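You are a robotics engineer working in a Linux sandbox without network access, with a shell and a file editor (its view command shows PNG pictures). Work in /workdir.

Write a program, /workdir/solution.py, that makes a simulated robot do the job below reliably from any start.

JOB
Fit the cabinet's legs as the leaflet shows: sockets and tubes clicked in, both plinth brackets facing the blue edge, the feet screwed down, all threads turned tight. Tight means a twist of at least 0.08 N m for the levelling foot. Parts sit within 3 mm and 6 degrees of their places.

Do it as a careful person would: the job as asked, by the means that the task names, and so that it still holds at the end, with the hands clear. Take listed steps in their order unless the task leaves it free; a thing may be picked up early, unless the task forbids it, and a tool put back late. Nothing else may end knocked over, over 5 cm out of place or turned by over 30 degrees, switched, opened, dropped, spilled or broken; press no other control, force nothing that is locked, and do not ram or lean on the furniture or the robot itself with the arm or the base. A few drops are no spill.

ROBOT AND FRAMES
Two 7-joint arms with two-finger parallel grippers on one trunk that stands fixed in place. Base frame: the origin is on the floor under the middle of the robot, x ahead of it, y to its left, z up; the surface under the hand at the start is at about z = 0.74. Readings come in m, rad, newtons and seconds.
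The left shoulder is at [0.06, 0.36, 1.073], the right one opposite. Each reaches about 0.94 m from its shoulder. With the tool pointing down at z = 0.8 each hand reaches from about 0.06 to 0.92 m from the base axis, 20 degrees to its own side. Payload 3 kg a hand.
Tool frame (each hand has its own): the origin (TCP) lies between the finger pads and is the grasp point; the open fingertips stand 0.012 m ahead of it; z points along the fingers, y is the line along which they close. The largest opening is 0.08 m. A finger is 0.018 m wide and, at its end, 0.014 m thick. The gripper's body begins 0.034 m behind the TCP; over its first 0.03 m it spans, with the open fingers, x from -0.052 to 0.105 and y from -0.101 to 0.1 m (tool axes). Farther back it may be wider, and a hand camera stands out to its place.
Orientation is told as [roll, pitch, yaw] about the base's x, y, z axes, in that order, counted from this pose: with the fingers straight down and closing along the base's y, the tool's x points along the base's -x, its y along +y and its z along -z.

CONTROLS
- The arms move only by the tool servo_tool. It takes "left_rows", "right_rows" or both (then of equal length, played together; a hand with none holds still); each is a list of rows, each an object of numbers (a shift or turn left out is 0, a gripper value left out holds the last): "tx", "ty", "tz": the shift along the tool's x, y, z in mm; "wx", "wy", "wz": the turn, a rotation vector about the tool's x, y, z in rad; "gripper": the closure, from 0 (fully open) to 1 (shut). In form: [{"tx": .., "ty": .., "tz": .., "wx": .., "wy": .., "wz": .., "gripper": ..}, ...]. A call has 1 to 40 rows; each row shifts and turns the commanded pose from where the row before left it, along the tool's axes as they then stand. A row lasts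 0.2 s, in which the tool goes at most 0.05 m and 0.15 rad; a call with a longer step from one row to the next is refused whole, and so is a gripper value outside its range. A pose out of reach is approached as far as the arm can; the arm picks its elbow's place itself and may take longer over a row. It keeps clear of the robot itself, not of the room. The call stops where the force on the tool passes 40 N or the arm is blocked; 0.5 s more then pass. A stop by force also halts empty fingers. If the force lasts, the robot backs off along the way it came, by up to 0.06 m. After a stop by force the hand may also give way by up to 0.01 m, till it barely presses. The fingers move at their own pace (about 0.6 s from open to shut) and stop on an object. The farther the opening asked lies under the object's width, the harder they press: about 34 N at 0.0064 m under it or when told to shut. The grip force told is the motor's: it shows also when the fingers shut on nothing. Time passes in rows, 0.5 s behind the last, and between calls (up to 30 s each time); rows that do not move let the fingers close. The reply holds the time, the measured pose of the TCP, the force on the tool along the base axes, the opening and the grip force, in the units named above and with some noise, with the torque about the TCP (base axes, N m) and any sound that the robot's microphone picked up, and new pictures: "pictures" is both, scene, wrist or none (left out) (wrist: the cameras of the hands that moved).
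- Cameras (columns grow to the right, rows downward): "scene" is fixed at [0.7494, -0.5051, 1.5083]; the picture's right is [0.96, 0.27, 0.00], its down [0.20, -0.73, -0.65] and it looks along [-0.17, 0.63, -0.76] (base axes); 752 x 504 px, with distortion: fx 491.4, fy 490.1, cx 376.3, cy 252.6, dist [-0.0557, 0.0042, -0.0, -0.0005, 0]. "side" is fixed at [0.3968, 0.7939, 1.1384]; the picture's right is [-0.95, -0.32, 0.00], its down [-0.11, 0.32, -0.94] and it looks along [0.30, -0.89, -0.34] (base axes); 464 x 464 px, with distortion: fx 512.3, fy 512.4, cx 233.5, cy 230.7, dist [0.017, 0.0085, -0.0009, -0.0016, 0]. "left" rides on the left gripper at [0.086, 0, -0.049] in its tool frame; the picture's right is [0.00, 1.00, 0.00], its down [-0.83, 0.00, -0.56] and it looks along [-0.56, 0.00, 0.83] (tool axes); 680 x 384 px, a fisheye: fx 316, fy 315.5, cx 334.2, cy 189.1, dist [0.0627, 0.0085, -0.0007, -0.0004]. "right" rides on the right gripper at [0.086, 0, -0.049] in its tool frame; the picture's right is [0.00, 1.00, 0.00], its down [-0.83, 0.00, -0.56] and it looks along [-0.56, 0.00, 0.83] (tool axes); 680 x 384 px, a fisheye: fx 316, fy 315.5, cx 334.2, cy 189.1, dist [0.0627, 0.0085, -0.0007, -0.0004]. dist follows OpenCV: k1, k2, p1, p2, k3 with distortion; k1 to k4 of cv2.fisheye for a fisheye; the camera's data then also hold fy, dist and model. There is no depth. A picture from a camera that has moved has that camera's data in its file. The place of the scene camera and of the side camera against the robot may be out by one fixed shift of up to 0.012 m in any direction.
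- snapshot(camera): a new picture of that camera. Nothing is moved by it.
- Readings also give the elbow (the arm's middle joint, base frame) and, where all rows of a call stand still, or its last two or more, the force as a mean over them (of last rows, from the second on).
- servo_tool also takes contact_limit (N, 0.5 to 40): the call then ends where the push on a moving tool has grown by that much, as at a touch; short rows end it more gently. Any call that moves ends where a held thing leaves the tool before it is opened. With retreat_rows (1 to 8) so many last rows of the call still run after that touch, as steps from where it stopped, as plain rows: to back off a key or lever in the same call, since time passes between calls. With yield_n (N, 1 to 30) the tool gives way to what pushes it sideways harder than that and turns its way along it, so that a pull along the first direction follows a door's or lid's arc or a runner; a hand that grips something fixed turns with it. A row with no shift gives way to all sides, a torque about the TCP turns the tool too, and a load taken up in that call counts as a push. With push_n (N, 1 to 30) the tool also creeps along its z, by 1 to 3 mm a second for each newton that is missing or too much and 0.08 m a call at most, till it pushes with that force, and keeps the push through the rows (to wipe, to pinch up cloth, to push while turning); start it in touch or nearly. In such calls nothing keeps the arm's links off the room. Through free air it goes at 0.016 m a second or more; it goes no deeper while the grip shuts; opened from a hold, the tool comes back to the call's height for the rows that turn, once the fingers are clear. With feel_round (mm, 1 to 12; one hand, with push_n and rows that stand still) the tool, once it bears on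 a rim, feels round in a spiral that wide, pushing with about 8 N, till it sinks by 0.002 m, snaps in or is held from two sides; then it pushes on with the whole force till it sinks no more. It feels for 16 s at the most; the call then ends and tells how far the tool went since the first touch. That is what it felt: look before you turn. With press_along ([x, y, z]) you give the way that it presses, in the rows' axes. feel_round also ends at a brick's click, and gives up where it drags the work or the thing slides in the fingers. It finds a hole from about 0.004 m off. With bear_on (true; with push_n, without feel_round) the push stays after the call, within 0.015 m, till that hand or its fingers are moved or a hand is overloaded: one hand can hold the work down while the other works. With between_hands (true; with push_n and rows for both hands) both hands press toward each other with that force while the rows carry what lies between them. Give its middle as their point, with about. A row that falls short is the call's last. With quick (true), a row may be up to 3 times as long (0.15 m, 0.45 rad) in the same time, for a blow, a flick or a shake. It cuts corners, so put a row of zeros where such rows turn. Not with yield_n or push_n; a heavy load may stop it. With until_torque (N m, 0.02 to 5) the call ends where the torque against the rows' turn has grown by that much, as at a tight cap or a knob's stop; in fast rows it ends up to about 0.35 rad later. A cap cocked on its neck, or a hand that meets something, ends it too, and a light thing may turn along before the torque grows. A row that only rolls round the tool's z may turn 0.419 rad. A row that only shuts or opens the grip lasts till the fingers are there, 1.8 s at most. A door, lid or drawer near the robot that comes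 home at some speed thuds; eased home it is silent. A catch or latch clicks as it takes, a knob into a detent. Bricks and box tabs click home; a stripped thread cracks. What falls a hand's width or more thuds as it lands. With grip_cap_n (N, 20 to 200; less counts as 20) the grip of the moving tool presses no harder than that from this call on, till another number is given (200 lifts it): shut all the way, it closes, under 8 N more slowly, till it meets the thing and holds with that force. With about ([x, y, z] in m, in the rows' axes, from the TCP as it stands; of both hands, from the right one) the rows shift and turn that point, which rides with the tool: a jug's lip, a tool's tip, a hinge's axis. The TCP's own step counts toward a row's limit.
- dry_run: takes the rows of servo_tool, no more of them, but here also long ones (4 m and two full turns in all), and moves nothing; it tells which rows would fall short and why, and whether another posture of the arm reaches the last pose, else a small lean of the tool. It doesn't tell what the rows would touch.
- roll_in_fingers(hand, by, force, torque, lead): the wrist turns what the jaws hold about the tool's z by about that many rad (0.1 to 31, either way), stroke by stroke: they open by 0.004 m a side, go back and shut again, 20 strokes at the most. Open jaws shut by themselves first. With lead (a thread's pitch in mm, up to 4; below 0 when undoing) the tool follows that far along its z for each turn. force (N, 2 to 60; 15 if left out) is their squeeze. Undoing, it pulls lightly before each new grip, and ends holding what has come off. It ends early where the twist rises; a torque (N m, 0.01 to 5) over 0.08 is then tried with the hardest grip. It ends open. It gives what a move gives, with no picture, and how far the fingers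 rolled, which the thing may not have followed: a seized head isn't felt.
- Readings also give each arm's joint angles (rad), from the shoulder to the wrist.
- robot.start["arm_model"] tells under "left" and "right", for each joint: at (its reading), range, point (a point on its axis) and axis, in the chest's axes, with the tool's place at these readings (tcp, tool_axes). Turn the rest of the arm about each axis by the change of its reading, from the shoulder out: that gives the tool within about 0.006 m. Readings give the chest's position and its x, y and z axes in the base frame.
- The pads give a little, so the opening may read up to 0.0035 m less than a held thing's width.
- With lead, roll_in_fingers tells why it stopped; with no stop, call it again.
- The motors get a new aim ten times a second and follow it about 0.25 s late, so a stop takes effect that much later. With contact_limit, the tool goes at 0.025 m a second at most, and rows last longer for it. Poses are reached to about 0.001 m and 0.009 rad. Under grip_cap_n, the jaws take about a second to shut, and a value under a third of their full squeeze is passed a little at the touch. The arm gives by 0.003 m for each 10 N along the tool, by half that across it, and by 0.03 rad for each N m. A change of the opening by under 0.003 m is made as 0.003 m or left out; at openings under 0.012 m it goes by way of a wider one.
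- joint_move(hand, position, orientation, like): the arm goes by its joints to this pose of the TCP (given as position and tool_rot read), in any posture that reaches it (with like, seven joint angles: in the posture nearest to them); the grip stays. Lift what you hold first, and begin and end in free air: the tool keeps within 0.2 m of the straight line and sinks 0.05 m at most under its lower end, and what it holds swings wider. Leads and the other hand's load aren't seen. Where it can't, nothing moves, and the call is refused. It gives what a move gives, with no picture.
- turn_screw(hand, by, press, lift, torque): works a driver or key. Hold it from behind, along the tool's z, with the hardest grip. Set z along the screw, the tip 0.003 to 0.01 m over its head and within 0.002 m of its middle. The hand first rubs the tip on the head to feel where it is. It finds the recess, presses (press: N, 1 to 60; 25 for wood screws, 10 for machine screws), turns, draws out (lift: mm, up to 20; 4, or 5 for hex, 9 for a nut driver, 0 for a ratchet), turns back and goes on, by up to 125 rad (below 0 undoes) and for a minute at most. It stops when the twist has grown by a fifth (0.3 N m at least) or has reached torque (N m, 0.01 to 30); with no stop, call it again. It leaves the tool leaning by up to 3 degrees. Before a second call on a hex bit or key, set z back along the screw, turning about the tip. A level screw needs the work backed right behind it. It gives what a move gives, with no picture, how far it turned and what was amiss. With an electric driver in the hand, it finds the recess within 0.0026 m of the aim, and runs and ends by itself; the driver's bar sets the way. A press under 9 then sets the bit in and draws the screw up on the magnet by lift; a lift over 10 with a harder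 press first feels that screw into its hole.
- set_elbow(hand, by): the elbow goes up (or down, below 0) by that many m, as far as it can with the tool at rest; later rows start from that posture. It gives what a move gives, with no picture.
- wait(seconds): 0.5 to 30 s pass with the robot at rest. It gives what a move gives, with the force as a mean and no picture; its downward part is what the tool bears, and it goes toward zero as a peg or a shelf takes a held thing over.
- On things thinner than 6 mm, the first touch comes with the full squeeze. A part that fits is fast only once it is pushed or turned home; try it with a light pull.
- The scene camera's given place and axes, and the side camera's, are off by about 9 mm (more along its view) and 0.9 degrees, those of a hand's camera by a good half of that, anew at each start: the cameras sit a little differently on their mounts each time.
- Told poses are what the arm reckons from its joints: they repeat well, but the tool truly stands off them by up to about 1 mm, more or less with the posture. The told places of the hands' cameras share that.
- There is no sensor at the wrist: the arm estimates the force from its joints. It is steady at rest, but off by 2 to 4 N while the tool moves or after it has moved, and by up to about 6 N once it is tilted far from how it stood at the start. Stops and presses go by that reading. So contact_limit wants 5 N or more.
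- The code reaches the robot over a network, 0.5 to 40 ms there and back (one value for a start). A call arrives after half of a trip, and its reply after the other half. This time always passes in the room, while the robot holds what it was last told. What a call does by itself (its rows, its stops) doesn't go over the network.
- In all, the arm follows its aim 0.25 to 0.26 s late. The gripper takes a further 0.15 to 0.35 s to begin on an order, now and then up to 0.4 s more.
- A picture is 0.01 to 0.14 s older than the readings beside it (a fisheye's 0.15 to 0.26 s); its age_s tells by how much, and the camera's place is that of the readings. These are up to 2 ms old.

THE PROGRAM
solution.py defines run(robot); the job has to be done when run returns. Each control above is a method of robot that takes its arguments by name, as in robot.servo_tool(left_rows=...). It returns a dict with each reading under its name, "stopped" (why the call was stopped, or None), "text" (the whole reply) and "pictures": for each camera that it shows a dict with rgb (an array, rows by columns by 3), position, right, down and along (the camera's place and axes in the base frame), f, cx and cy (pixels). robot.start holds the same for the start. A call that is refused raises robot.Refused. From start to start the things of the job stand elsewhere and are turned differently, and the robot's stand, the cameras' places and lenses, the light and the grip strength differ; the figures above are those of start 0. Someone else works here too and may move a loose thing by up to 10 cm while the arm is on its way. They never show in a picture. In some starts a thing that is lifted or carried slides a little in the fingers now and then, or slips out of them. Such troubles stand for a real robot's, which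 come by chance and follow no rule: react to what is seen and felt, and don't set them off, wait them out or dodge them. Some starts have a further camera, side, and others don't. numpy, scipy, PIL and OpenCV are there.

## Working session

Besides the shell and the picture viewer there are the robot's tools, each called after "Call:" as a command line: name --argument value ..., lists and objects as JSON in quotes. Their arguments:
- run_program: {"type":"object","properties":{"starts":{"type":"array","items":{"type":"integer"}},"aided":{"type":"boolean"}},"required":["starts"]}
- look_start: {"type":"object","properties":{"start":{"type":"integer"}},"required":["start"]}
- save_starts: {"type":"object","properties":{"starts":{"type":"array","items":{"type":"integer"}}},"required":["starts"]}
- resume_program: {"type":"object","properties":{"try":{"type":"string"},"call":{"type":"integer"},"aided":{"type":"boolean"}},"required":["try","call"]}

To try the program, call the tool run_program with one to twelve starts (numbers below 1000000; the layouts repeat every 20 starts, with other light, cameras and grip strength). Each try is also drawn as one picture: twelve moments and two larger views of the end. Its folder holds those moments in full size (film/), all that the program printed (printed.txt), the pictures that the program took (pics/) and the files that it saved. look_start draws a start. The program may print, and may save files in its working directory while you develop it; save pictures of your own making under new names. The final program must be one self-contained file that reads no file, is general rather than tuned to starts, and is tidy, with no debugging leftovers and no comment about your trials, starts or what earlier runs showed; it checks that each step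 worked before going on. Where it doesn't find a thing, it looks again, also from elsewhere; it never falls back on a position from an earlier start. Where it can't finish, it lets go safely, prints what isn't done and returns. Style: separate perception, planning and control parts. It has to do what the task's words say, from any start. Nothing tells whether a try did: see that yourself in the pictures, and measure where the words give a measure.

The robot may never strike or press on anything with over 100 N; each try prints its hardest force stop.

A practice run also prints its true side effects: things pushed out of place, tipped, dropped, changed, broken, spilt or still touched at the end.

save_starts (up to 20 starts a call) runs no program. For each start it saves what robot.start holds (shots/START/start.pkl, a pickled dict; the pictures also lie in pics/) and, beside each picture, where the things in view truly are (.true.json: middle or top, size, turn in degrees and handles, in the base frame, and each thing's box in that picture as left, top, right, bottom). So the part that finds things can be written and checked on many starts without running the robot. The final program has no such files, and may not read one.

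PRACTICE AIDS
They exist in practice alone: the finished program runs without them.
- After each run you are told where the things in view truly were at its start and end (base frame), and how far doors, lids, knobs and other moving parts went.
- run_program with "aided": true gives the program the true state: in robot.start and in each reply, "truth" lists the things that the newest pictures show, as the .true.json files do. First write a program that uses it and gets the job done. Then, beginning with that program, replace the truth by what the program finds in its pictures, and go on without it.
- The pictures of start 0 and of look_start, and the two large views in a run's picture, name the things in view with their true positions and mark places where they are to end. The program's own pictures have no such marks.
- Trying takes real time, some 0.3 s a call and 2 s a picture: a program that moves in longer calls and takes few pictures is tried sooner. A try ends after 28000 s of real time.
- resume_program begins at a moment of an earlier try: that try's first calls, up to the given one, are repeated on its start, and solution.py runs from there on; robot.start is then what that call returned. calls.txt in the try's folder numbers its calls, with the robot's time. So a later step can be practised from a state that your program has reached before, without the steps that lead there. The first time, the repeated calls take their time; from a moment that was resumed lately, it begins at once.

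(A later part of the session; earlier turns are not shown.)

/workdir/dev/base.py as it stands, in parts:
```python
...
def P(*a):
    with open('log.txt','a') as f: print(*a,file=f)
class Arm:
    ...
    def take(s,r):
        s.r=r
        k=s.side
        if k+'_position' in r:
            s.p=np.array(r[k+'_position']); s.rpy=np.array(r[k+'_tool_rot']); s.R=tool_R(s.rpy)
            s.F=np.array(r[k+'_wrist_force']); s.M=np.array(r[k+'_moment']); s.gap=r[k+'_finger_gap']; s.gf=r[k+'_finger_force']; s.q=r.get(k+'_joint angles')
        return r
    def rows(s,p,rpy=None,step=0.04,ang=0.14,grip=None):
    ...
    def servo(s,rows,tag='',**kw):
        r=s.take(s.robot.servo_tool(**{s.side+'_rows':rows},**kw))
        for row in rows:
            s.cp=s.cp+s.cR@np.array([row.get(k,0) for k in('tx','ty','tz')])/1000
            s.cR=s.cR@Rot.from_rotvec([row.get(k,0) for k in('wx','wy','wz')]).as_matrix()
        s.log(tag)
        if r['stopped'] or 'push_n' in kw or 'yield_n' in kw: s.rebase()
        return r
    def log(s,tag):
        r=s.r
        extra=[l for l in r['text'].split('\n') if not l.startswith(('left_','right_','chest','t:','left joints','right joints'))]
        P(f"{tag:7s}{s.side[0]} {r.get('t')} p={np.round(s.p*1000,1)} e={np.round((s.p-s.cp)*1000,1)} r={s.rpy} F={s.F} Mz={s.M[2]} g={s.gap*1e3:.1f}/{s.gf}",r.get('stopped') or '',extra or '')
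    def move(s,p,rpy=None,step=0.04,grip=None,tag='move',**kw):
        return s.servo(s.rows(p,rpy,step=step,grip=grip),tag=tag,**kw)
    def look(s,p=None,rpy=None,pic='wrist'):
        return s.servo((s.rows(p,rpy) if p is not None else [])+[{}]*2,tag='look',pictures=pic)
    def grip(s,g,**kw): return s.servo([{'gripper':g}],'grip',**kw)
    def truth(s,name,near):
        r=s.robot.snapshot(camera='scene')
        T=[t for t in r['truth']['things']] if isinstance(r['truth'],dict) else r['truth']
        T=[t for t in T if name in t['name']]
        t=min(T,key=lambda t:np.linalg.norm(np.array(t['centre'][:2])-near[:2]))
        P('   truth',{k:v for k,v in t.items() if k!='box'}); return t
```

View /workdir/dev/a.png

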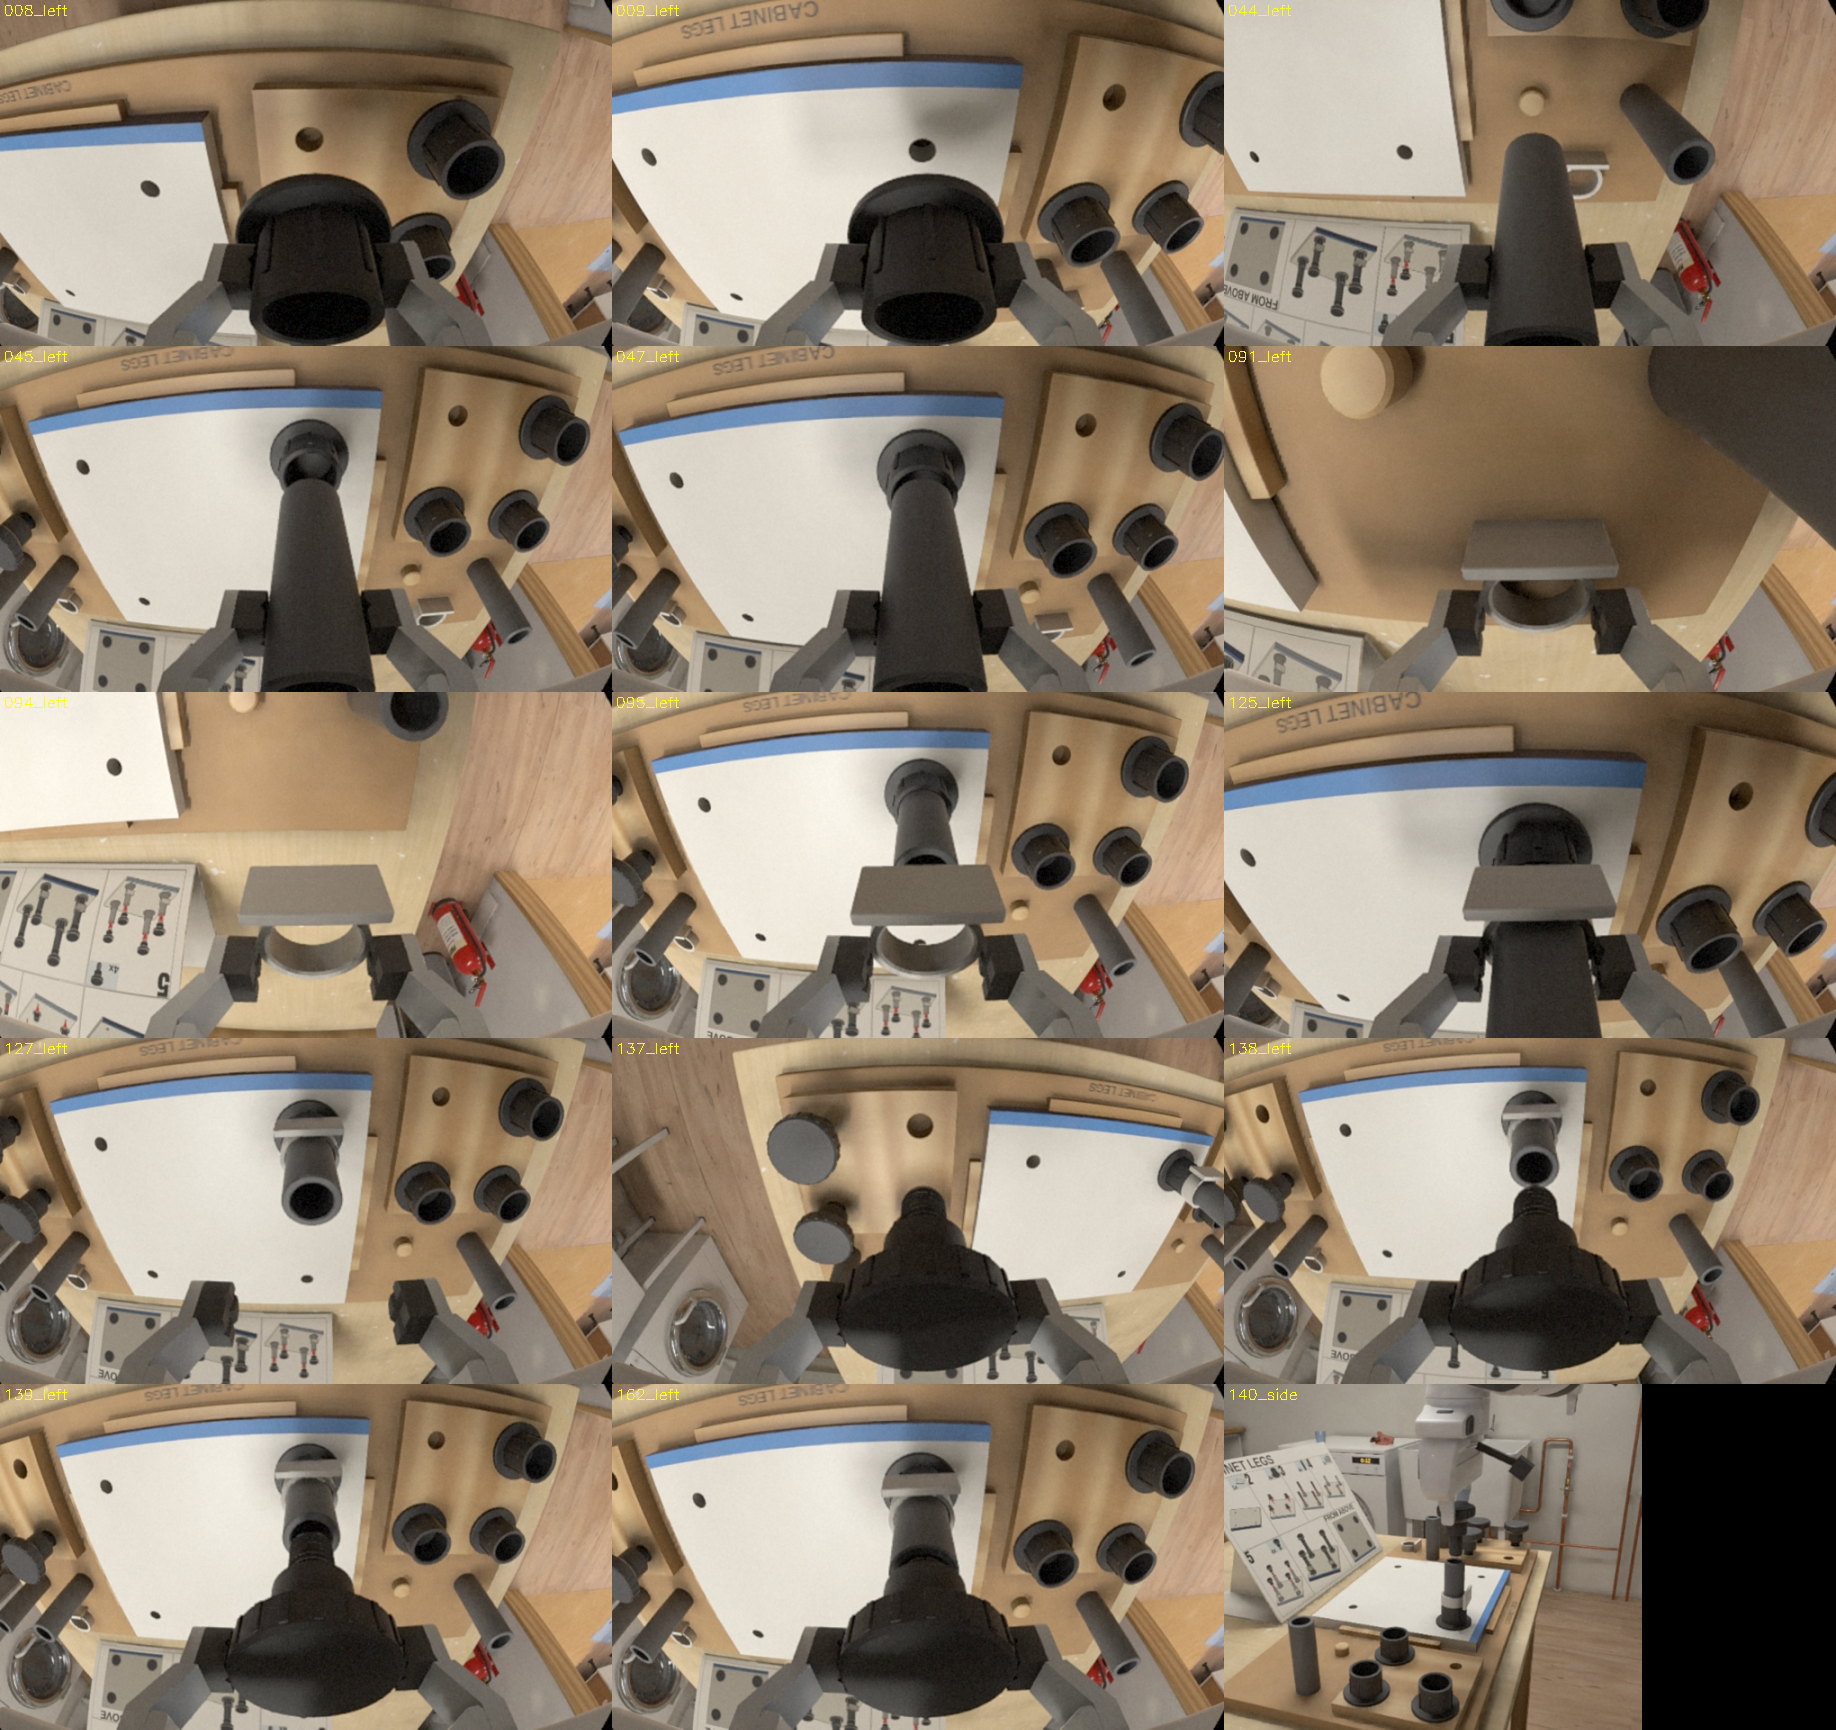

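```bash
cd /workdir; cat dev/base.py > solution.py; cat >> solution.py <<'E'
def run(robot):
    A=Arm(robot,'left'); Z=[0,0,0]
    H=np.array([0.575,0.15])
    A.servo([{'tz':-2}],'relax')
    for i in range(8):
        r=A.take(robot.roll_in_fingers(hand='left',by=3.14,force=15,torque=0.15,lead=3)); A.log('roll')
        P({k:v for k,v in r.items() if not k.startswith(('left_','right_','chest','text','truth'))})
        A.truth('foot',H)
    A.look(pic='both')
E
```

```text
(no output)
```

Call:
resume_program --try "runs/007_start0" --call 140 --aided true

```text
start 0: the program ran to its end; ended at 282 s after 18 calls; force stops 0; side effects: none; picture: runs/008_start0/film.png
truly, at the start (base frame, m): plinth bracket middle [0.788, 0.308, 0.77], turned -90.0 degrees; plinth bracket middle [0.788, -0.208, 0.77], turned -90.0 degrees; leg socket middle [0.54, 0.263, 0.783], turned -90.0 degrees; leg socket middle [0.63, 0.263, 0.783], turned -90.0 degrees; leg socket middle [0.54, 0.353, 0.783], turned -90.0 degrees; leg socket middle [0.63, 0.353, 0.783], turned -90.0 degrees; leg tube middle [0.715, 0.263, 0.808], turned -90.0 degrees; leg tube middle [0.715, 0.353, 0.808], turned -90.0 degrees; leg tube middle [0.715, -0.163, 0.808], turned -90.0 degrees; leg tube middle [0.715, -0.253, 0.808], turned -90.0 degrees; levelling foot middle [0.54, -0.163, 0.796], turned -90.0 degrees; levelling foot middle [0.63, -0.163, 0.796], turned -90.0 degrees; levelling foot middle [0.54, -0.253, 0.796], turned -90.0 degrees; levelling foot middle [0.63, -0.253, 0.796], turned -90.0 degrees; cabinet floor panel middle [0.665, 0.05, 0.767], turned -90.0 degrees; cabinet legs board middle [0.66, 0.05, 0.76], turned -90.0 degrees
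truly, at the end (base frame, m): plinth bracket middle [0.573, 0.15, 0.823], turned -88.0 degrees; plinth bracket middle [0.788, -0.208, 0.77], turned -90.0 degrees; leg socket middle [0.575, 0.15, 0.787], turned -90.0 degrees; leg socket middle [0.63, 0.263, 0.783], turned -90.0 degrees; leg socket middle [0.54, 0.353, 0.783], turned -90.0 degrees; leg socket middle [0.63, 0.353, 0.783], turned -90.0 degrees; leg tube middle [0.575, 0.15, 0.831], turned -90.0 degrees; leg tube middle [0.715, 0.353, 0.808], turned -90.0 degrees; leg tube middle [0.715, -0.163, 0.808], turned -90.0 degrees; leg tube middle [0.715, -0.253, 0.808], turned -90.0 degrees; levelling foot middle [0.575, 0.15, 0.885], turned -89.0 degrees; levelling foot middle [0.63, -0.163, 0.796], turned -90.0 degrees; levelling foot middle [0.54, -0.253, 0.796], turned -90.0 degrees; levelling foot middle [0.63, -0.253, 0.796], turned -90.0 degrees; cabinet floor panel middle [0.665, 0.05, 0.767], turned -90.0 degrees; cabinet legs board middle [0.66, 0.05, 0.76], turned -90.0 degrees
```

```bash
cd /workdir; cat runs/008*/log.txt | cut -c1-420; tail -3 runs/008*/calls.txt
```

```text
relax  l 128.3 p=[575.6 149.4 928.5] e=[ 0.  -0.  -1.9] r=[-0.002  0.     0.002] F=[0.3 1.9 5.3] Mz=-0.05 g=55.2/32.7  
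roll   l 136.3 p=[573.6 149.5 925.3] e=[-2.   0.1 -5.1] r=[-2.00e-03 -2.00e-03 -3.14e+00] F=[ 0.4 -1.2  0.9] Mz=-0.08 g=70.1/0.0  ['fingers rolled: 3.142', 'strokes: 2']
{'stopped': None, 't': 136.3, 'fingers rolled': 3.142, 'strokes': 2, 'pictures': {}}
   truth {'name': 'levelling foot', 'centre': [0.575, 0.149, 0.895], 'size': [0.056, 0.056, 0.077], 'yaw': 90.0, 'tilt': 0, 'foot_top_z': [0.856, 0.933]}
roll   l 153.4 p=[574.6 149.4 923.4] e=[-1. -0. -7.] r=[-2.000e-03 -5.000e-03 -3.136e+00] F=[2.4 0.7 1.5] Mz=-0.3 g=71.0/0.0  ['fingers rolled: 3.142', 'strokes: 2']
{'stopped': None, 't': 153.4, 'fingers rolled': 3.142, 'strokes': 2, 'pictures': {}}
   truth {'name': 'levelling foot', 'centre': [0.575, 0.15, 0.893], 'size': [0.056, 0.056, 0.077], 'yaw': -90.0, 'tilt': 0, 'foot_top_z': [0.854, 0.931]}
roll   l 170.2 p=[574.5 149.8 922.4] e=[-1.1  0.4 -8. ] r=[-5.000e-03 -2.000e-03  2.094e+00] F=[ 0.8 -1.1  0.9] Mz=-0.23 g=71.3/0.0  ['fingers rolled: 3.142', 'strokes: 2']
{'stopped': None, 't': 170.2, 'fingers rolled': 3.142, 'strokes': 2, 'pictures': {}}
   truth {'name': 'levelling foot', 'centre': [0.575, 0.149, 0.891], 'size': [0.056, 0.056, 0.077], 'yaw': 89.0, 'tilt': 0, 'foot_top_z': [0.852, 0.929]}
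roll   l 194.6 p=[574.6 149.1 920.5] e=[-1.  -0.3 -9.9] r=[-0.007  0.     2.091] F=[-0.5 -0.2  1.5] Mz=-0.14 g=69.7/0.1  ['fingers rolled: 3.142', 'strokes: 3']
{'stopped': None, 't': 194.6, 'fingers rolled': 3.142, 'strokes': 3, 'pictures': {}}
   truth {'name': 'levelling foot', 'centre': [0.575, 0.149, 0.889], 'size': [0.056, 0.056, 0.077], 'yaw': -92.0, 'tilt': 0, 'foot_top_z': [0.85, 0.927]}
roll   l 218.2 p=[574.2 149.6 918.3] e=[ -1.4   0.2 -12.1] r=[-0.007  0.003  2.086] F=[-0.7  0.6  0.1] Mz=-0.11 g=69.9/0.1  ['fingers rolled: 3.142', 'strokes: 3']
{'stopped': None, 't': 218.2, 'fingers rolled': 3.142, 'strokes': 3, 'pictures': {}}
   truth {'name': 'levelling foot', 'centre': [0.575, 0.15, 0.887], 'size': [0.056, 0.056, 0.077], 'yaw': 89.0, 'tilt': 0, 'foot_top_z': [0.848, 0.925]}
roll   l 249.6 p=[574.9 150.1 916.4] e=[ -0.7   0.7 -14. ] r=[0.    0.009 2.11 ] F=[ 0.7 -0.1  0.3] Mz=-0.15 g=69.9/0.0 the twist at the wrist rose to the torque asked for ['fingers rolled: 2.339', 'strokes: 4', 'stopped: the twist at the wrist rose to the torque asked for']
{'stopped': 'the twist at the wrist rose to the torque asked for', 't': 249.6, 'fingers rolled': 2.339, 'strokes': 4, 'pictures': {}}
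   truth {'name': 'levelling foot', 'centre': [0.575, 0.15, 0.885], 'size': [0.056, 0.056, 0.077], 'yaw': -89.0, 'tilt': 0, 'foot_top_z': [0.846, 0.923]}
roll   l 269.7 p=[575.  150.6 916.4] e=[ -0.6   1.2 -14. ] r=[ 0.004 -0.009 -2.157] F=[ 0.1 -1.  -0.2] Mz=-0.12 g=69.4/0.1 the twist at the wrist rose to the torque asked for ['fingers rolled: 0.035', 'strokes: 2', 'stopped: the twist at the wrist rose to the torque asked for']
{'stopped': 'the twist at the wrist rose to the torque asked for', 't': 269.7, 'fingers rolled': 0.035, 'strokes': 2, 'pictures': {}}
   truth {'name': 'levelling foot', 'centre': [0.575, 0.15, 0.885], 'size': [0.056, 0.056, 0.077], 'yaw': -88.0, 'tilt': 0, 'foot_top_z': [0.846, 0.923]}
roll   l 281.6 p=[574.9 150.6 916.5] e=[ -0.7   1.2 -13.9] r=[ 0.    -0.014 -2.253] F=[-1.3 -1.8  0.6] Mz=-0.21 g=69.0/0.1 the twist at the wrist rose to the torque asked for ['fingers rolled: 0.035', 'strokes: 2', 'stopped: the twist at the wrist rose to the torque asked for']
{'stopped': 'the twist at the wrist rose to the torque asked for', 't': 281.6, 'fingers rolled': 0.035, 'strokes': 2, 'pictures': {}}
   truth {'name': 'levelling foot', 'centre': [0.575, 0.15, 0.885], 'size': [0.056, 0.056, 0.077], 'yaw': -89.0, 'tilt': 0, 'foot_top_z': [0.846, 0.923]}
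look   l 282.5 p=[574.9 150.6 916.5] e=[ -0.7   1.2 -13.9] r=[ 0.    -0.014 -2.253] F=[-1.3 -1.5  0.4] Mz=-0.21 g=69.0/0.2  
156 281.6 s roll_in_fingers
157 281.6 s snapshot
158 282.5 s servo_tool
```

```bash
cd /workdir; ls . dev runs; stat -c '%y %n' runs/*/solution.py runs/*/film.png | sort | cut -c12-19,36-
```

```text
.:
dev
pics
runs
shots
solution.py
start0

dev:
a.png
all_scene.png
b.png
ba1.py
base.py
cam.py
mont.py
summ.py
t1.py
t2.py

runs:
002_start0
003_start0
003_start1
003_start15
003_start6
004_start0
005_start0
006_start0
007_start0
008_start0
00:00:00 runs/002_start0/film.png
00:00:00 runs/003_start0/film.png
00:00:00 runs/003_start1/film.png
00:00:00 runs/003_start15/film.png
00:00:00 runs/003_start6/film.png
00:00:00 runs/004_start0/film.png
00:00:00 runs/005_start0/film.png
00:00:00 runs/006_start0/film.png
00:00:00 runs/007_start0/film.png
00:00:00 runs/008_start0/film.png
23:00:12 runs/002_start0/solution.py
23:02:57 runs/003_start6/solution.py
23:02:57 runs/003_start15/solution.py
23:02:58 runs/003_start0/solution.py
23:02:58 runs/003_start1/solution.py
23:05:12 runs/004_start0/solution.py
23:07:52 runs/005_start0/solution.py
23:12:19 runs/006_start0/solution.py
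23:15:03 runs/007_start0/solution.py
23:20:02 runs/008_start0/solution.py
```

```bash
cd /workdir; cat dev/base.py > solution.py; cat >> solution.py <<'E'
def things(r):
    t=r.get('truth'); return t['things'] if isinstance(t,dict) else t
def find(A,name,near):
    T=[t for t in things(A.r) if name in t['name']]
    if not T: return None
    return min(T,key=lambda t:np.linalg.norm(np.array(t['centre'])-near))
def sync(A):
    A.cp=A.cp+0.6*(A.p-A.cp) if np.linalg.norm(A.p-A.cp)<0.002 else A.p.copy()
def press(A,name):
    last=0
    for i in range(16):
        r=A.servo([{'tz':2.5},{}],'press')
        if 'snap' in r['text']: P('SNAP',name,last,A.F[2]); return True
        last=A.F[2]
        if r['stopped'] or A.F[2]>33.5: break
    for d in (2,6,10):
        r=A.servo([{'tz':d},{},{}],'hard')
        if 'snap' in r['text']: P('SNAP',name,'hard',d,last,A.F[2]); return True
        if r['stopped']:
            A.servo([{}]*5,'push',push_n=30)
    P('NOSNAP',name); return False
def run(robot):
    L=Arm(robot,'left');R=Arm(robot,'right'); Z=[0,0,0]
    NL,FL,NR,FR=[np.array(h) for h in((.575,.15),(.755,.15),(.575,-.05),(.755,-.05))]
    jobs=[(R,'socket',(.54,.263),FR),(L,'socket',(.63,.263),NR),(L,'socket',(.63,.353),FL),(L,'socket',(.54,.353),NL),
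      (L,'tube',(.715,.263),FL),(L,'tube',(.715,.353),NL),(R,'tube',(.715,-.163),FR),(R,'tube',(.715,-.253),NR),
      (R,'bracket',(.79,-.208),NR),(L,'bracket',(.79,.308),NL),
      (L,'foot',(.54,-.163),FL),(R,'foot',(.63,-.163),NL),(R,'foot',(.63,-.253),FR),(R,'foot',(.54,-.253),NR)]
    S=dict(socket=(.793,.783,.87,.812,0.2),tube=(.835,.808,.97,.864,.3),bracket=(.782,.77,.93,.851,.3),foot=(.827,.796,.985,.93,0.))
    cur=None
    for A,name,src,H in jobs:
        if A is not cur:
            B=R if A is L else L
            B.move([*B.p[:2],1.03]); B.move([0.45,0.5 if B is L else -0.45,1.08],Z); cur=A
        zg,zc,zt,zi,op=S[name]
        P('=====',name,src,H)
        A.look([*src,0.97],Z); sync(A)
        t=find(A,name,np.array([*src,zc])); P('SEEN',t and (t['centre'],t['yaw'],t['tilt']), 'MOVED' if t is None or np.linalg.norm(np.array(t['centre'][:2])-src)>0.004 else '')
        if t is None: continue
        s=np.array(t['centre'][:2])+([0.003,0] if name=='bracket' else 0)
        A.move([*s,0.97],grip=op); A.move([*s,zg],step=0.03); A.grip(1.0)
        A.servo(A.rows([*s,zt],step=0.03)+[{}]*2,'lift',pictures='wrist')
        def held(tag):
            t=find(A,name,A.p); d=np.array(t['centre'])-A.p-[-0.003*(name=='bracket'),0,zc-zg]
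            P('HELD',tag,name,np.round(d*1e3,1),t['yaw'],t['tilt'],A.gap,'SLID' if np.linalg.norm(d)>0.0022 or t['tilt']>2 else ''); return d
        d=held('lift')
        if np.linalg.norm(d)>0.03: A.grip(0); continue
        A.look([*H,zt],Z); d=held('over')
        if np.linalg.norm(d)>0.03: A.grip(0); continue
        if np.linalg.norm(d)<0.0022: d*=0
        off=A.p[:2]-A.cp[:2]
        tgt=np.array([*(H-0.7*off),zi])-d
        r=A.move(tgt,step=0.01,contact_limit=10,tag='enter')
        if name in('socket','tube'): press(A,name)
        A.grip(op)
        A.servo(A.rows([*A.cp[:2],0.99],step=0.03)+[{}]*2,'up',pictures='wrist'); sync(A)
        t=find(A,name,np.array([*H,0.83])); P('END',t and (t['centre'],t['yaw'],t['tilt']))
E
```

```text
(no output)
```

Call:
run_program --starts '[1,2,3,4,5,6,7,8]' --aided true

```text
start 1: the program ran to its end; ended at 384 s after 243 calls; force stops 8, the hardest at 46 N; side effects: none; picture: runs/009_start1/film.png
truly, at the start (base frame, m): plinth bracket middle [0.788, 0.308, 0.77], turned -90.0 degrees; plinth bracket middle [0.788, -0.208, 0.77], turned -90.0 degrees; leg socket middle [0.54, 0.263, 0.783], turned -90.0 degrees; leg socket middle [0.63, 0.263, 0.783], turned -90.0 degrees; leg socket middle [0.54, 0.353, 0.783], turned -90.0 degrees; leg socket middle [0.63, 0.353, 0.783], turned -90.0 degrees; leg tube middle [0.715, 0.263, 0.808], turned -90.0 degrees; leg tube middle [0.715, 0.353, 0.808], turned -90.0 degrees; leg tube middle [0.715, -0.163, 0.808], turned -90.0 degrees; leg tube middle [0.715, -0.253, 0.808], turned -90.0 degrees; levelling foot middle [0.54, -0.163, 0.796], turned -90.0 degrees; levelling foot middle [0.63, -0.163, 0.796], turned -90.0 degrees;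 levelling foot middle [0.54, -0.253, 0.796], turned -90.0 degrees; levelling foot middle [0.63, -0.253, 0.796], turned -90.0 degrees; cabinet floor panel middle [0.665, 0.05, 0.767], turned -90.0 degrees; cabinet legs board middle [0.66, 0.05, 0.76], turned -90.0 degrees
truly, at the end (base frame, m): plinth bracket middle [0.573, 0.15, 0.823], turned -92.0 degrees; plinth bracket middle [0.572, -0.05, 0.823], turned -90.0 degrees; leg socket middle [0.755, -0.05, 0.788], turned -90.0 degrees; leg socket middle [0.575, -0.05, 0.787], turned -90.0 degrees; leg socket middle [0.576, 0.15, 0.788], turned -90.0 degrees; leg socket middle [0.894, 0.163, 0.763], turned -119.0 degrees; leg tube middle [0.858, 0.165, 0.756], turned 1.0 degrees; leg tube middle [0.576, 0.15, 0.831], turned -90.0 degrees; leg tube middle [0.755, -0.05, 0.832], turned -91.0 degrees; leg tube middle [0.575, -0.05, 0.831], turned -90.0 degrees; levelling foot middle [0.756, 0.15, 0.897], turned -90.0 degrees; levelling foot middle [0.576, 0.15, 0.897], turned -90.0 degrees; levelling foot middle [0.575, -0.05, 0.897], turned -90.0 degrees; levelling foot middle [0.755, -0.05, 0.897], turned -90.0 degrees; cabinet floor panel middle [0.665, 0.05, 0.767], turned -90.0 degrees; cabinet legs board middle [0.66, 0.05, 0.76], turned -90.0 degrees

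start 2: the program ran to its end; ended at 314 s after 198 calls; force stops 1, the hardest at 40 N; side effects: none; picture: runs/009_start2/film.png
truly, at the start (base frame, m): plinth bracket middle [0.788, 0.308, 0.77], turned -90.0 degrees; plinth bracket middle [0.788, -0.208, 0.77], turned -90.0 degrees; leg socket middle [0.54, 0.263, 0.783], turned -90.0 degrees; leg socket middle [0.63, 0.263, 0.783], turned -90.0 degrees; leg socket middle [0.54, 0.353, 0.783], turned -90.0 degrees; leg socket middle [0.63, 0.353, 0.783], turned -90.0 degrees; leg tube middle [0.715, 0.263, 0.808], turned -90.0 degrees; leg tube middle [0.715, 0.353, 0.808], turned -90.0 degrees; leg tube middle [0.715, -0.163, 0.808], turned -90.0 degrees; leg tube middle [0.715, -0.253, 0.808], turned -90.0 degrees; levelling foot middle [0.54, -0.163, 0.796], turned -90.0 degrees; levelling foot middle [0.63, -0.163, 0.796], turned -90.0 degrees; levelling foot middle [0.54, -0.253, 0.796], turned -90.0 degrees; levelling foot middle [0.63, -0.253, 0.796], turned -90.0 degrees; cabinet floor panel middle [0.665, 0.05, 0.767], turned -90.0 degrees; cabinet legs board middle [0.66, 0.05, 0.76], turned -90.0 degrees
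truly, at the end (base frame, m): plinth bracket middle [0.573, 0.15, 0.823], turned -92.0 degrees; plinth bracket middle [0.756, -0.149, 0.77], turned -99.0 degrees; leg socket middle [0.756, -0.05, 0.788], turned -90.0 degrees; leg socket middle [0.576, -0.05, 0.788], turned -90.0 degrees; leg socket middle [0.575, 0.15, 0.788], turned -90.0 degrees; leg socket middle [0.756, 0.15, 0.788], turned -90.0 degrees; leg tube middle [0.786, 0.242, 0.774], turned 108.0 degrees; leg tube middle [0.575, 0.15, 0.831], turned -90.0 degrees; leg tube middle [0.756, -0.05, 0.831], turned -90.0 degrees; leg tube middle [0.576, -0.05, 0.831], turned -90.0 degrees; levelling foot middle [0.755, 0.15, 0.897], turned -90.0 degrees; levelling foot middle [0.575, 0.15, 0.897], turned -90.0 degrees; levelling foot middle [0.576, -0.05, 0.897], turned -90.0 degrees; levelling foot middle [0.756, -0.05, 0.897], turned -90.0 degrees; cabinet floor panel middle [0.666, 0.05, 0.767], turned -90.0 degrees; cabinet legs board middle [0.66, 0.05, 0.76], turned -90.0 degrees

start 3: the program ran to its end; ended at 320 s after 200 calls; force stops 3, the hardest at 48 N; side effects: none; picture: runs/009_start3/film.png
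truly, at the start (base frame, m): plinth bracket middle [0.788, 0.308, 0.77], turned -90.0 degrees; plinth bracket middle [0.788, -0.208, 0.77], turned -90.0 degrees; leg socket middle [0.54, 0.263, 0.783], turned -90.0 degrees; leg socket middle [0.63, 0.263, 0.783], turned -90.0 degrees; leg socket middle [0.54, 0.353, 0.783], turned -90.0 degrees; leg socket middle [0.63, 0.353, 0.783], turned -90.0 degrees; leg tube middle [0.715, 0.263, 0.808], turned -90.0 degrees; leg tube middle [0.715, 0.353, 0.808], turned -90.0 degrees; leg tube middle [0.715, -0.163, 0.808], turned -90.0 degrees; leg tube middle [0.715, -0.253, 0.808], turned -90.0 degrees; levelling foot middle [0.54, -0.163, 0.796], turned -90.0 degrees; levelling foot middle [0.63, -0.163, 0.796], turned -90.0 degrees; levelling foot middle [0.54, -0.253, 0.796], turned -90.0 degrees; levelling foot middle [0.63, -0.253, 0.796], turned -90.0 degrees; cabinet floor panel middle [0.665, 0.05, 0.767], turned -90.0 degrees; cabinet legs board middle [0.66, 0.05, 0.76], turned -90.0 degrees
truly, at the end (base frame, m): plinth bracket middle [0.791, 0.314, 0.77], turned -93.0 degrees; plinth bracket middle [0.573, -0.05, 0.823], turned -87.0 degrees; leg socket middle [0.755, -0.051, 0.788], turned -90.0 degrees; leg socket middle [0.575, -0.05, 0.788], turned -90.0 degrees; leg socket middle [0.575, 0.149, 0.788], turned -90.0 degrees; leg socket middle [0.755, 0.149, 0.788], turned -90.0 degrees; leg tube middle [0.783, 0.266, 0.774], turned 69.0 degrees; leg tube middle [0.575, 0.149, 0.832], turned -90.0 degrees; leg tube middle [0.755, -0.051, 0.831], turned -90.0 degrees; leg tube middle [0.575, -0.05, 0.831], turned -90.0 degrees; levelling foot middle [0.755, 0.149, 0.897], turned -90.0 degrees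; levelling foot middle [0.575, 0.15, 0.897], turned -90.0 degrees; levelling foot middle [0.575, -0.05, 0.897], turned -90.0 degrees; levelling foot middle [0.755, -0.051, 0.897], turned -90.0 degrees; cabinet floor panel middle [0.665, 0.049, 0.767], turned -90.0 degrees; cabinet legs board middle [0.66, 0.05, 0.76], turned -90.0 degrees

start 4: the program ran to its end; ended at 318 s after 200 calls; force stops 3, the hardest at 45 N; side effects: none; picture: runs/009_start4/film.png
truly, at the start (base frame, m): plinth bracket middle [0.788, 0.308, 0.77], turned -90.0 degrees; plinth bracket middle [0.788, -0.208, 0.77], turned -90.0 degrees; leg socket middle [0.54, 0.263, 0.783], turned -90.0 degrees; leg socket middle [0.63, 0.263, 0.783], turned -90.0 degrees; leg socket middle [0.54, 0.353, 0.783], turned -90.0 degrees; leg socket middle [0.63, 0.353, 0.783], turned -90.0 degrees; leg tube middle [0.715, 0.263, 0.808], turned -90.0 degrees; leg tube middle [0.715, 0.353, 0.808], turned -90.0 degrees; leg tube middle [0.715, -0.163, 0.808], turned -90.0 degrees; leg tube middle [0.715, -0.253, 0.808], turned -90.0 degrees; levelling foot middle [0.54, -0.163, 0.796], turned -90.0 degrees; levelling foot middle [0.63, -0.163, 0.796], turned -90.0 degrees; levelling foot middle [0.54, -0.253, 0.796], turned -90.0 degrees; levelling foot middle [0.63, -0.253, 0.796], turned -90.0 degrees; cabinet floor panel middle [0.665, 0.05, 0.767], turned -90.0 degrees; cabinet legs board middle [0.66, 0.05, 0.76], turned -90.0 degrees
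truly, at the end (base frame, m): plinth bracket middle [0.79, 0.311, 0.77], turned -91.0 degrees; plinth bracket middle [0.572, -0.05, 0.823], turned -90.0 degrees; leg socket middle [0.755, -0.05, 0.788], turned -90.0 degrees; leg socket middle [0.575, -0.05, 0.788], turned -90.0 degrees; leg socket middle [0.575, 0.15, 0.787], turned -90.0 degrees; leg socket middle [0.758, 0.15, 0.798], turned -90.0 degrees; leg tube middle [0.782, 0.262, 0.774], turned -112.0 degrees; leg tube middle [0.575, 0.15, 0.831], turned -90.0 degrees; leg tube middle [0.755, -0.05, 0.831], turned -90.0 degrees; leg tube middle [0.575, -0.05, 0.831], turned -90.0 degrees; levelling foot middle [0.755, 0.15, 0.897], turned -90.0 degrees; levelling foot middle [0.575, 0.15, 0.897], turned -90.0 degrees; levelling foot middle [0.575, -0.05, 0.897], turned -90.0 degrees; levelling foot middle [0.755, -0.05, 0.897], turned -90.0 degrees; cabinet floor panel middle [0.665, 0.05, 0.767], turned -90.0 degrees; cabinet legs board middle [0.66, 0.05, 0.76], turned -90.0 degrees

start 5: the program ran to its end; ended at 323 s after 198 calls; force stops 0; side effects: none; picture: runs/009_start5/film.png
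truly, at the start (base frame, m): plinth bracket middle [0.788, 0.308, 0.77], turned -90.0 degrees; plinth bracket middle [0.788, -0.208, 0.77], turned -90.0 degrees; leg socket middle [0.54, 0.263, 0.783], turned -90.0 degrees; leg socket middle [0.63, 0.263, 0.783], turned -90.0 degrees; leg socket middle [0.54, 0.353, 0.783], turned -90.0 degrees; leg socket middle [0.63, 0.353, 0.783], turned -90.0 degrees; leg tube middle [0.715, 0.263, 0.808], turned -90.0 degrees; leg tube middle [0.715, 0.353, 0.808], turned -90.0 degrees; leg tube middle [0.715, -0.163, 0.808], turned -90.0 degrees; leg tube middle [0.715, -0.253, 0.808], turned -90.0 degrees; levelling foot middle [0.54, -0.163, 0.796], turned -90.0 degrees; levelling foot middle [0.63, -0.163, 0.796], turned -90.0 degrees; levelling foot middle [0.54, -0.253, 0.796], turned -90.0 degrees; levelling foot middle [0.63, -0.253, 0.796], turned -90.0 degrees; cabinet floor panel middle [0.665, 0.05, 0.767], turned -90.0 degrees; cabinet legs board middle [0.66, 0.05, 0.76], turned -90.0 degrees
truly, at the end (base frame, m): plinth bracket middle [0.573, 0.151, 0.823], turned -94.0 degrees; plinth bracket middle [0.573, -0.049, 0.823], turned -89.0 degrees; leg socket middle [0.755, -0.05, 0.788], turned -90.0 degrees; leg socket middle [0.575, -0.05, 0.788], turned -90.0 degrees; leg socket middle [0.575, 0.15, 0.788], turned -90.0 degrees; leg socket middle [0.755, 0.15, 0.788], turned -90.0 degrees; leg tube middle [0.78, 0.255, 0.774], turned -112.0 degrees; leg tube middle [0.575, 0.15, 0.831], turned -90.0 degrees; leg tube middle [0.755, -0.05, 0.831], turned -90.0 degrees; leg tube middle [0.575, -0.05, 0.831], turned -90.0 degrees; levelling foot middle [0.54, -0.163, 0.796], turned -87.0 degrees; levelling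 foot middle [0.575, 0.15, 0.897], turned -90.0 degrees; levelling foot middle [0.575, -0.05, 0.897], turned -90.0 degrees; levelling foot middle [0.755, -0.05, 0.897], turned -90.0 degrees; cabinet floor panel middle [0.665, 0.05, 0.767], turned -90.0 degrees; cabinet legs board middle [0.66, 0.05, 0.76], turned -90.0 degrees

start 6: the program ran to its end; ended at 294 s after 182 calls; force stops 2, the hardest at 45 N; side effects: none; picture: runs/009_start6/film.png
truly, at the start (base frame, m): plinth bracket middle [0.788, 0.308, 0.77], turned -90.0 degrees; plinth bracket middle [0.788, -0.208, 0.77], turned -90.0 degrees; leg socket middle [0.54, 0.263, 0.783], turned -90.0 degrees; leg socket middle [0.63, 0.263, 0.783], turned -90.0 degrees; leg socket middle [0.54, 0.353, 0.783], turned -90.0 degrees; leg socket middle [0.63, 0.353, 0.783], turned -90.0 degrees; leg tube middle [0.715, 0.263, 0.808], turned -90.0 degrees; leg tube middle [0.715, 0.353, 0.808], turned -90.0 degrees; leg tube middle [0.715, -0.163, 0.808], turned -90.0 degrees; leg tube middle [0.715, -0.253, 0.808], turned -90.0 degrees; levelling foot middle [0.54, -0.163, 0.796], turned -90.0 degrees; levelling foot middle [0.63, -0.163, 0.796], turned -90.0 degrees; levelling foot middle [0.54, -0.253, 0.796], turned -90.0 degrees; levelling foot middle [0.63, -0.253, 0.796], turned -90.0 degrees; cabinet floor panel middle [0.665, 0.05, 0.767], turned -90.0 degrees; cabinet legs board middle [0.66, 0.05, 0.76], turned -90.0 degrees
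truly, at the end (base frame, m): plinth bracket middle [0.564, 0.062, 0.784], turned 100.0 degrees; plinth bracket middle [0.573, -0.049, 0.823], turned -87.0 degrees; leg socket middle [0.541, 0.264, 0.783], turned -90.0 degrees; leg socket middle [0.575, -0.049, 0.788], turned -90.0 degrees; leg socket middle [0.575, 0.151, 0.788], turned -90.0 degrees; leg socket middle [0.755, 0.151, 0.788], turned -90.0 degrees; leg tube middle [0.783, 0.258, 0.774], turned -118.0 degrees; leg tube middle [0.716, 0.354, 0.808], turned -90.0 degrees; leg tube middle [0.755, -0.049, 0.831], turned -90.0 degrees; leg tube middle [0.575, -0.049, 0.831], turned -91.0 degrees; levelling foot middle [0.54, -0.162, 0.796], turned -95.0 degrees; levelling foot middle [0.677, -0.119, 0.787], turned 31.0 degrees; levelling foot middle [0.543, -0.228, 0.797], turned -66.0 degrees; levelling foot middle [0.755, -0.049, 0.897], turned -90.0 degrees; cabinet legs board middle [0.66, 0.051, 0.76], turned -90.0 degrees; cabinet floor panel middle [0.665, 0.051, 0.767], turned -90.0 degrees

start 7: the program ran to its end; ended at 330 s after 203 calls; force stops 2, the hardest at 45 N; side effects: none; picture: runs/009_start7/film.png
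truly, at the start (base frame, m): plinth bracket middle [0.788, 0.308, 0.77], turned -90.0 degrees; plinth bracket middle [0.788, -0.208, 0.77], turned -90.0 degrees; leg socket middle [0.54, 0.263, 0.783], turned -90.0 degrees; leg socket middle [0.63, 0.263, 0.783], turned -90.0 degrees; leg socket middle [0.54, 0.353, 0.783], turned -90.0 degrees; leg socket middle [0.63, 0.353, 0.783], turned -90.0 degrees; leg tube middle [0.715, 0.263, 0.808], turned -90.0 degrees; leg tube middle [0.715, 0.353, 0.808], turned -90.0 degrees; leg tube middle [0.715, -0.163, 0.808], turned -90.0 degrees; leg tube middle [0.715, -0.253, 0.808], turned -90.0 degrees; levelling foot middle [0.54, -0.163, 0.796], turned -90.0 degrees; levelling foot middle [0.63, -0.163, 0.796], turned -90.0 degrees; levelling foot middle [0.54, -0.253, 0.796], turned -90.0 degrees; levelling foot middle [0.63, -0.253, 0.796], turned -90.0 degrees; cabinet floor panel middle [0.665, 0.05, 0.767], turned -90.0 degrees; cabinet legs board middle [0.66, 0.05, 0.76], turned -90.0 degrees
truly, at the end (base frame, m): plinth bracket middle [0.573, 0.15, 0.823], turned -88.0 degrees; plinth bracket middle [0.726, -0.217, 0.77], turned -89.0 degrees; leg socket middle [0.755, -0.05, 0.788], turned -90.0 degrees; leg socket middle [0.575, -0.05, 0.788], turned -90.0 degrees; leg socket middle [0.575, 0.15, 0.788], turned -90.0 degrees; leg socket middle [0.759, 0.15, 0.798], turned -89.0 degrees; leg tube middle [0.779, 0.251, 0.774], turned -120.0 degrees; leg tube middle [0.575, 0.15, 0.831], turned -90.0 degrees; leg tube middle [0.755, -0.05, 0.831], turned -90.0 degrees; leg tube middle [0.575, -0.05, 0.831], turned -90.0 degrees; levelling foot middle [0.755, 0.15, 0.897], turned -90.0 degrees; levelling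 foot middle [0.575, 0.15, 0.897], turned -90.0 degrees; levelling foot middle [0.575, -0.05, 0.897], turned -90.0 degrees; levelling foot middle [0.755, -0.05, 0.897], turned -90.0 degrees; cabinet floor panel middle [0.665, 0.05, 0.767], turned -90.0 degrees; cabinet legs board middle [0.66, 0.05, 0.76], turned -90.0 degrees

start 8: the program ran to its end; ended at 323 s after 203 calls; force stops 0; side effects: none; picture: runs/009_start8/film.png
truly, at the start (base frame, m): plinth bracket middle [0.788, 0.308, 0.77], turned -90.0 degrees; plinth bracket middle [0.788, -0.208, 0.77], turned -90.0 degrees; leg socket middle [0.54, 0.263, 0.783], turned -90.0 degrees; leg socket middle [0.63, 0.263, 0.783], turned -90.0 degrees; leg socket middle [0.54, 0.353, 0.783], turned -90.0 degrees; leg socket middle [0.63, 0.353, 0.783], turned -90.0 degrees; leg tube middle [0.715, 0.263, 0.808], turned -90.0 degrees; leg tube middle [0.715, 0.353, 0.808], turned -90.0 degrees; leg tube middle [0.715, -0.163, 0.808], turned -90.0 degrees; leg tube middle [0.715, -0.253, 0.808], turned -90.0 degrees; levelling foot middle [0.54, -0.163, 0.796], turned -90.0 degrees; levelling foot middle [0.63, -0.163, 0.796], turned -90.0 degrees; levelling foot middle [0.54, -0.253, 0.796], turned -90.0 degrees; levelling foot middle [0.63, -0.253, 0.796], turned -90.0 degrees; cabinet floor panel middle [0.665, 0.05, 0.767], turned -90.0 degrees; cabinet legs board middle [0.66, 0.05, 0.76], turned -90.0 degrees
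truly, at the end (base frame, m): plinth bracket middle [0.573, 0.151, 0.823], turned -92.0 degrees; plinth bracket middle [0.572, -0.05, 0.823], turned -91.0 degrees; leg socket middle [0.755, -0.05, 0.788], turned -90.0 degrees; leg socket middle [0.575, -0.05, 0.788], turned -90.0 degrees; leg socket middle [0.575, 0.15, 0.788], turned -90.0 degrees; leg socket middle [0.755, 0.15, 0.788], turned -90.0 degrees; leg tube middle [0.78, 0.259, 0.774], turned -116.0 degrees; leg tube middle [0.575, 0.15, 0.831], turned -90.0 degrees; leg tube middle [0.755, -0.05, 0.831], turned -90.0 degrees; leg tube middle [0.575, -0.05, 0.831], turned -90.0 degrees; levelling foot middle [0.755, 0.15, 0.897], turned -91.0 degrees; levelling foot middle [0.575, 0.15, 0.897], turned -90.0 degrees; levelling foot middle [0.575, -0.05, 0.897], turned -91.0 degrees; levelling foot middle [0.755, -0.05, 0.897], turned -90.0 degrees; cabinet floor panel middle [0.665, 0.05, 0.767], turned -90.0 degrees; cabinet legs board middle [0.66, 0.05, 0.76], turned -90.0 degrees
```

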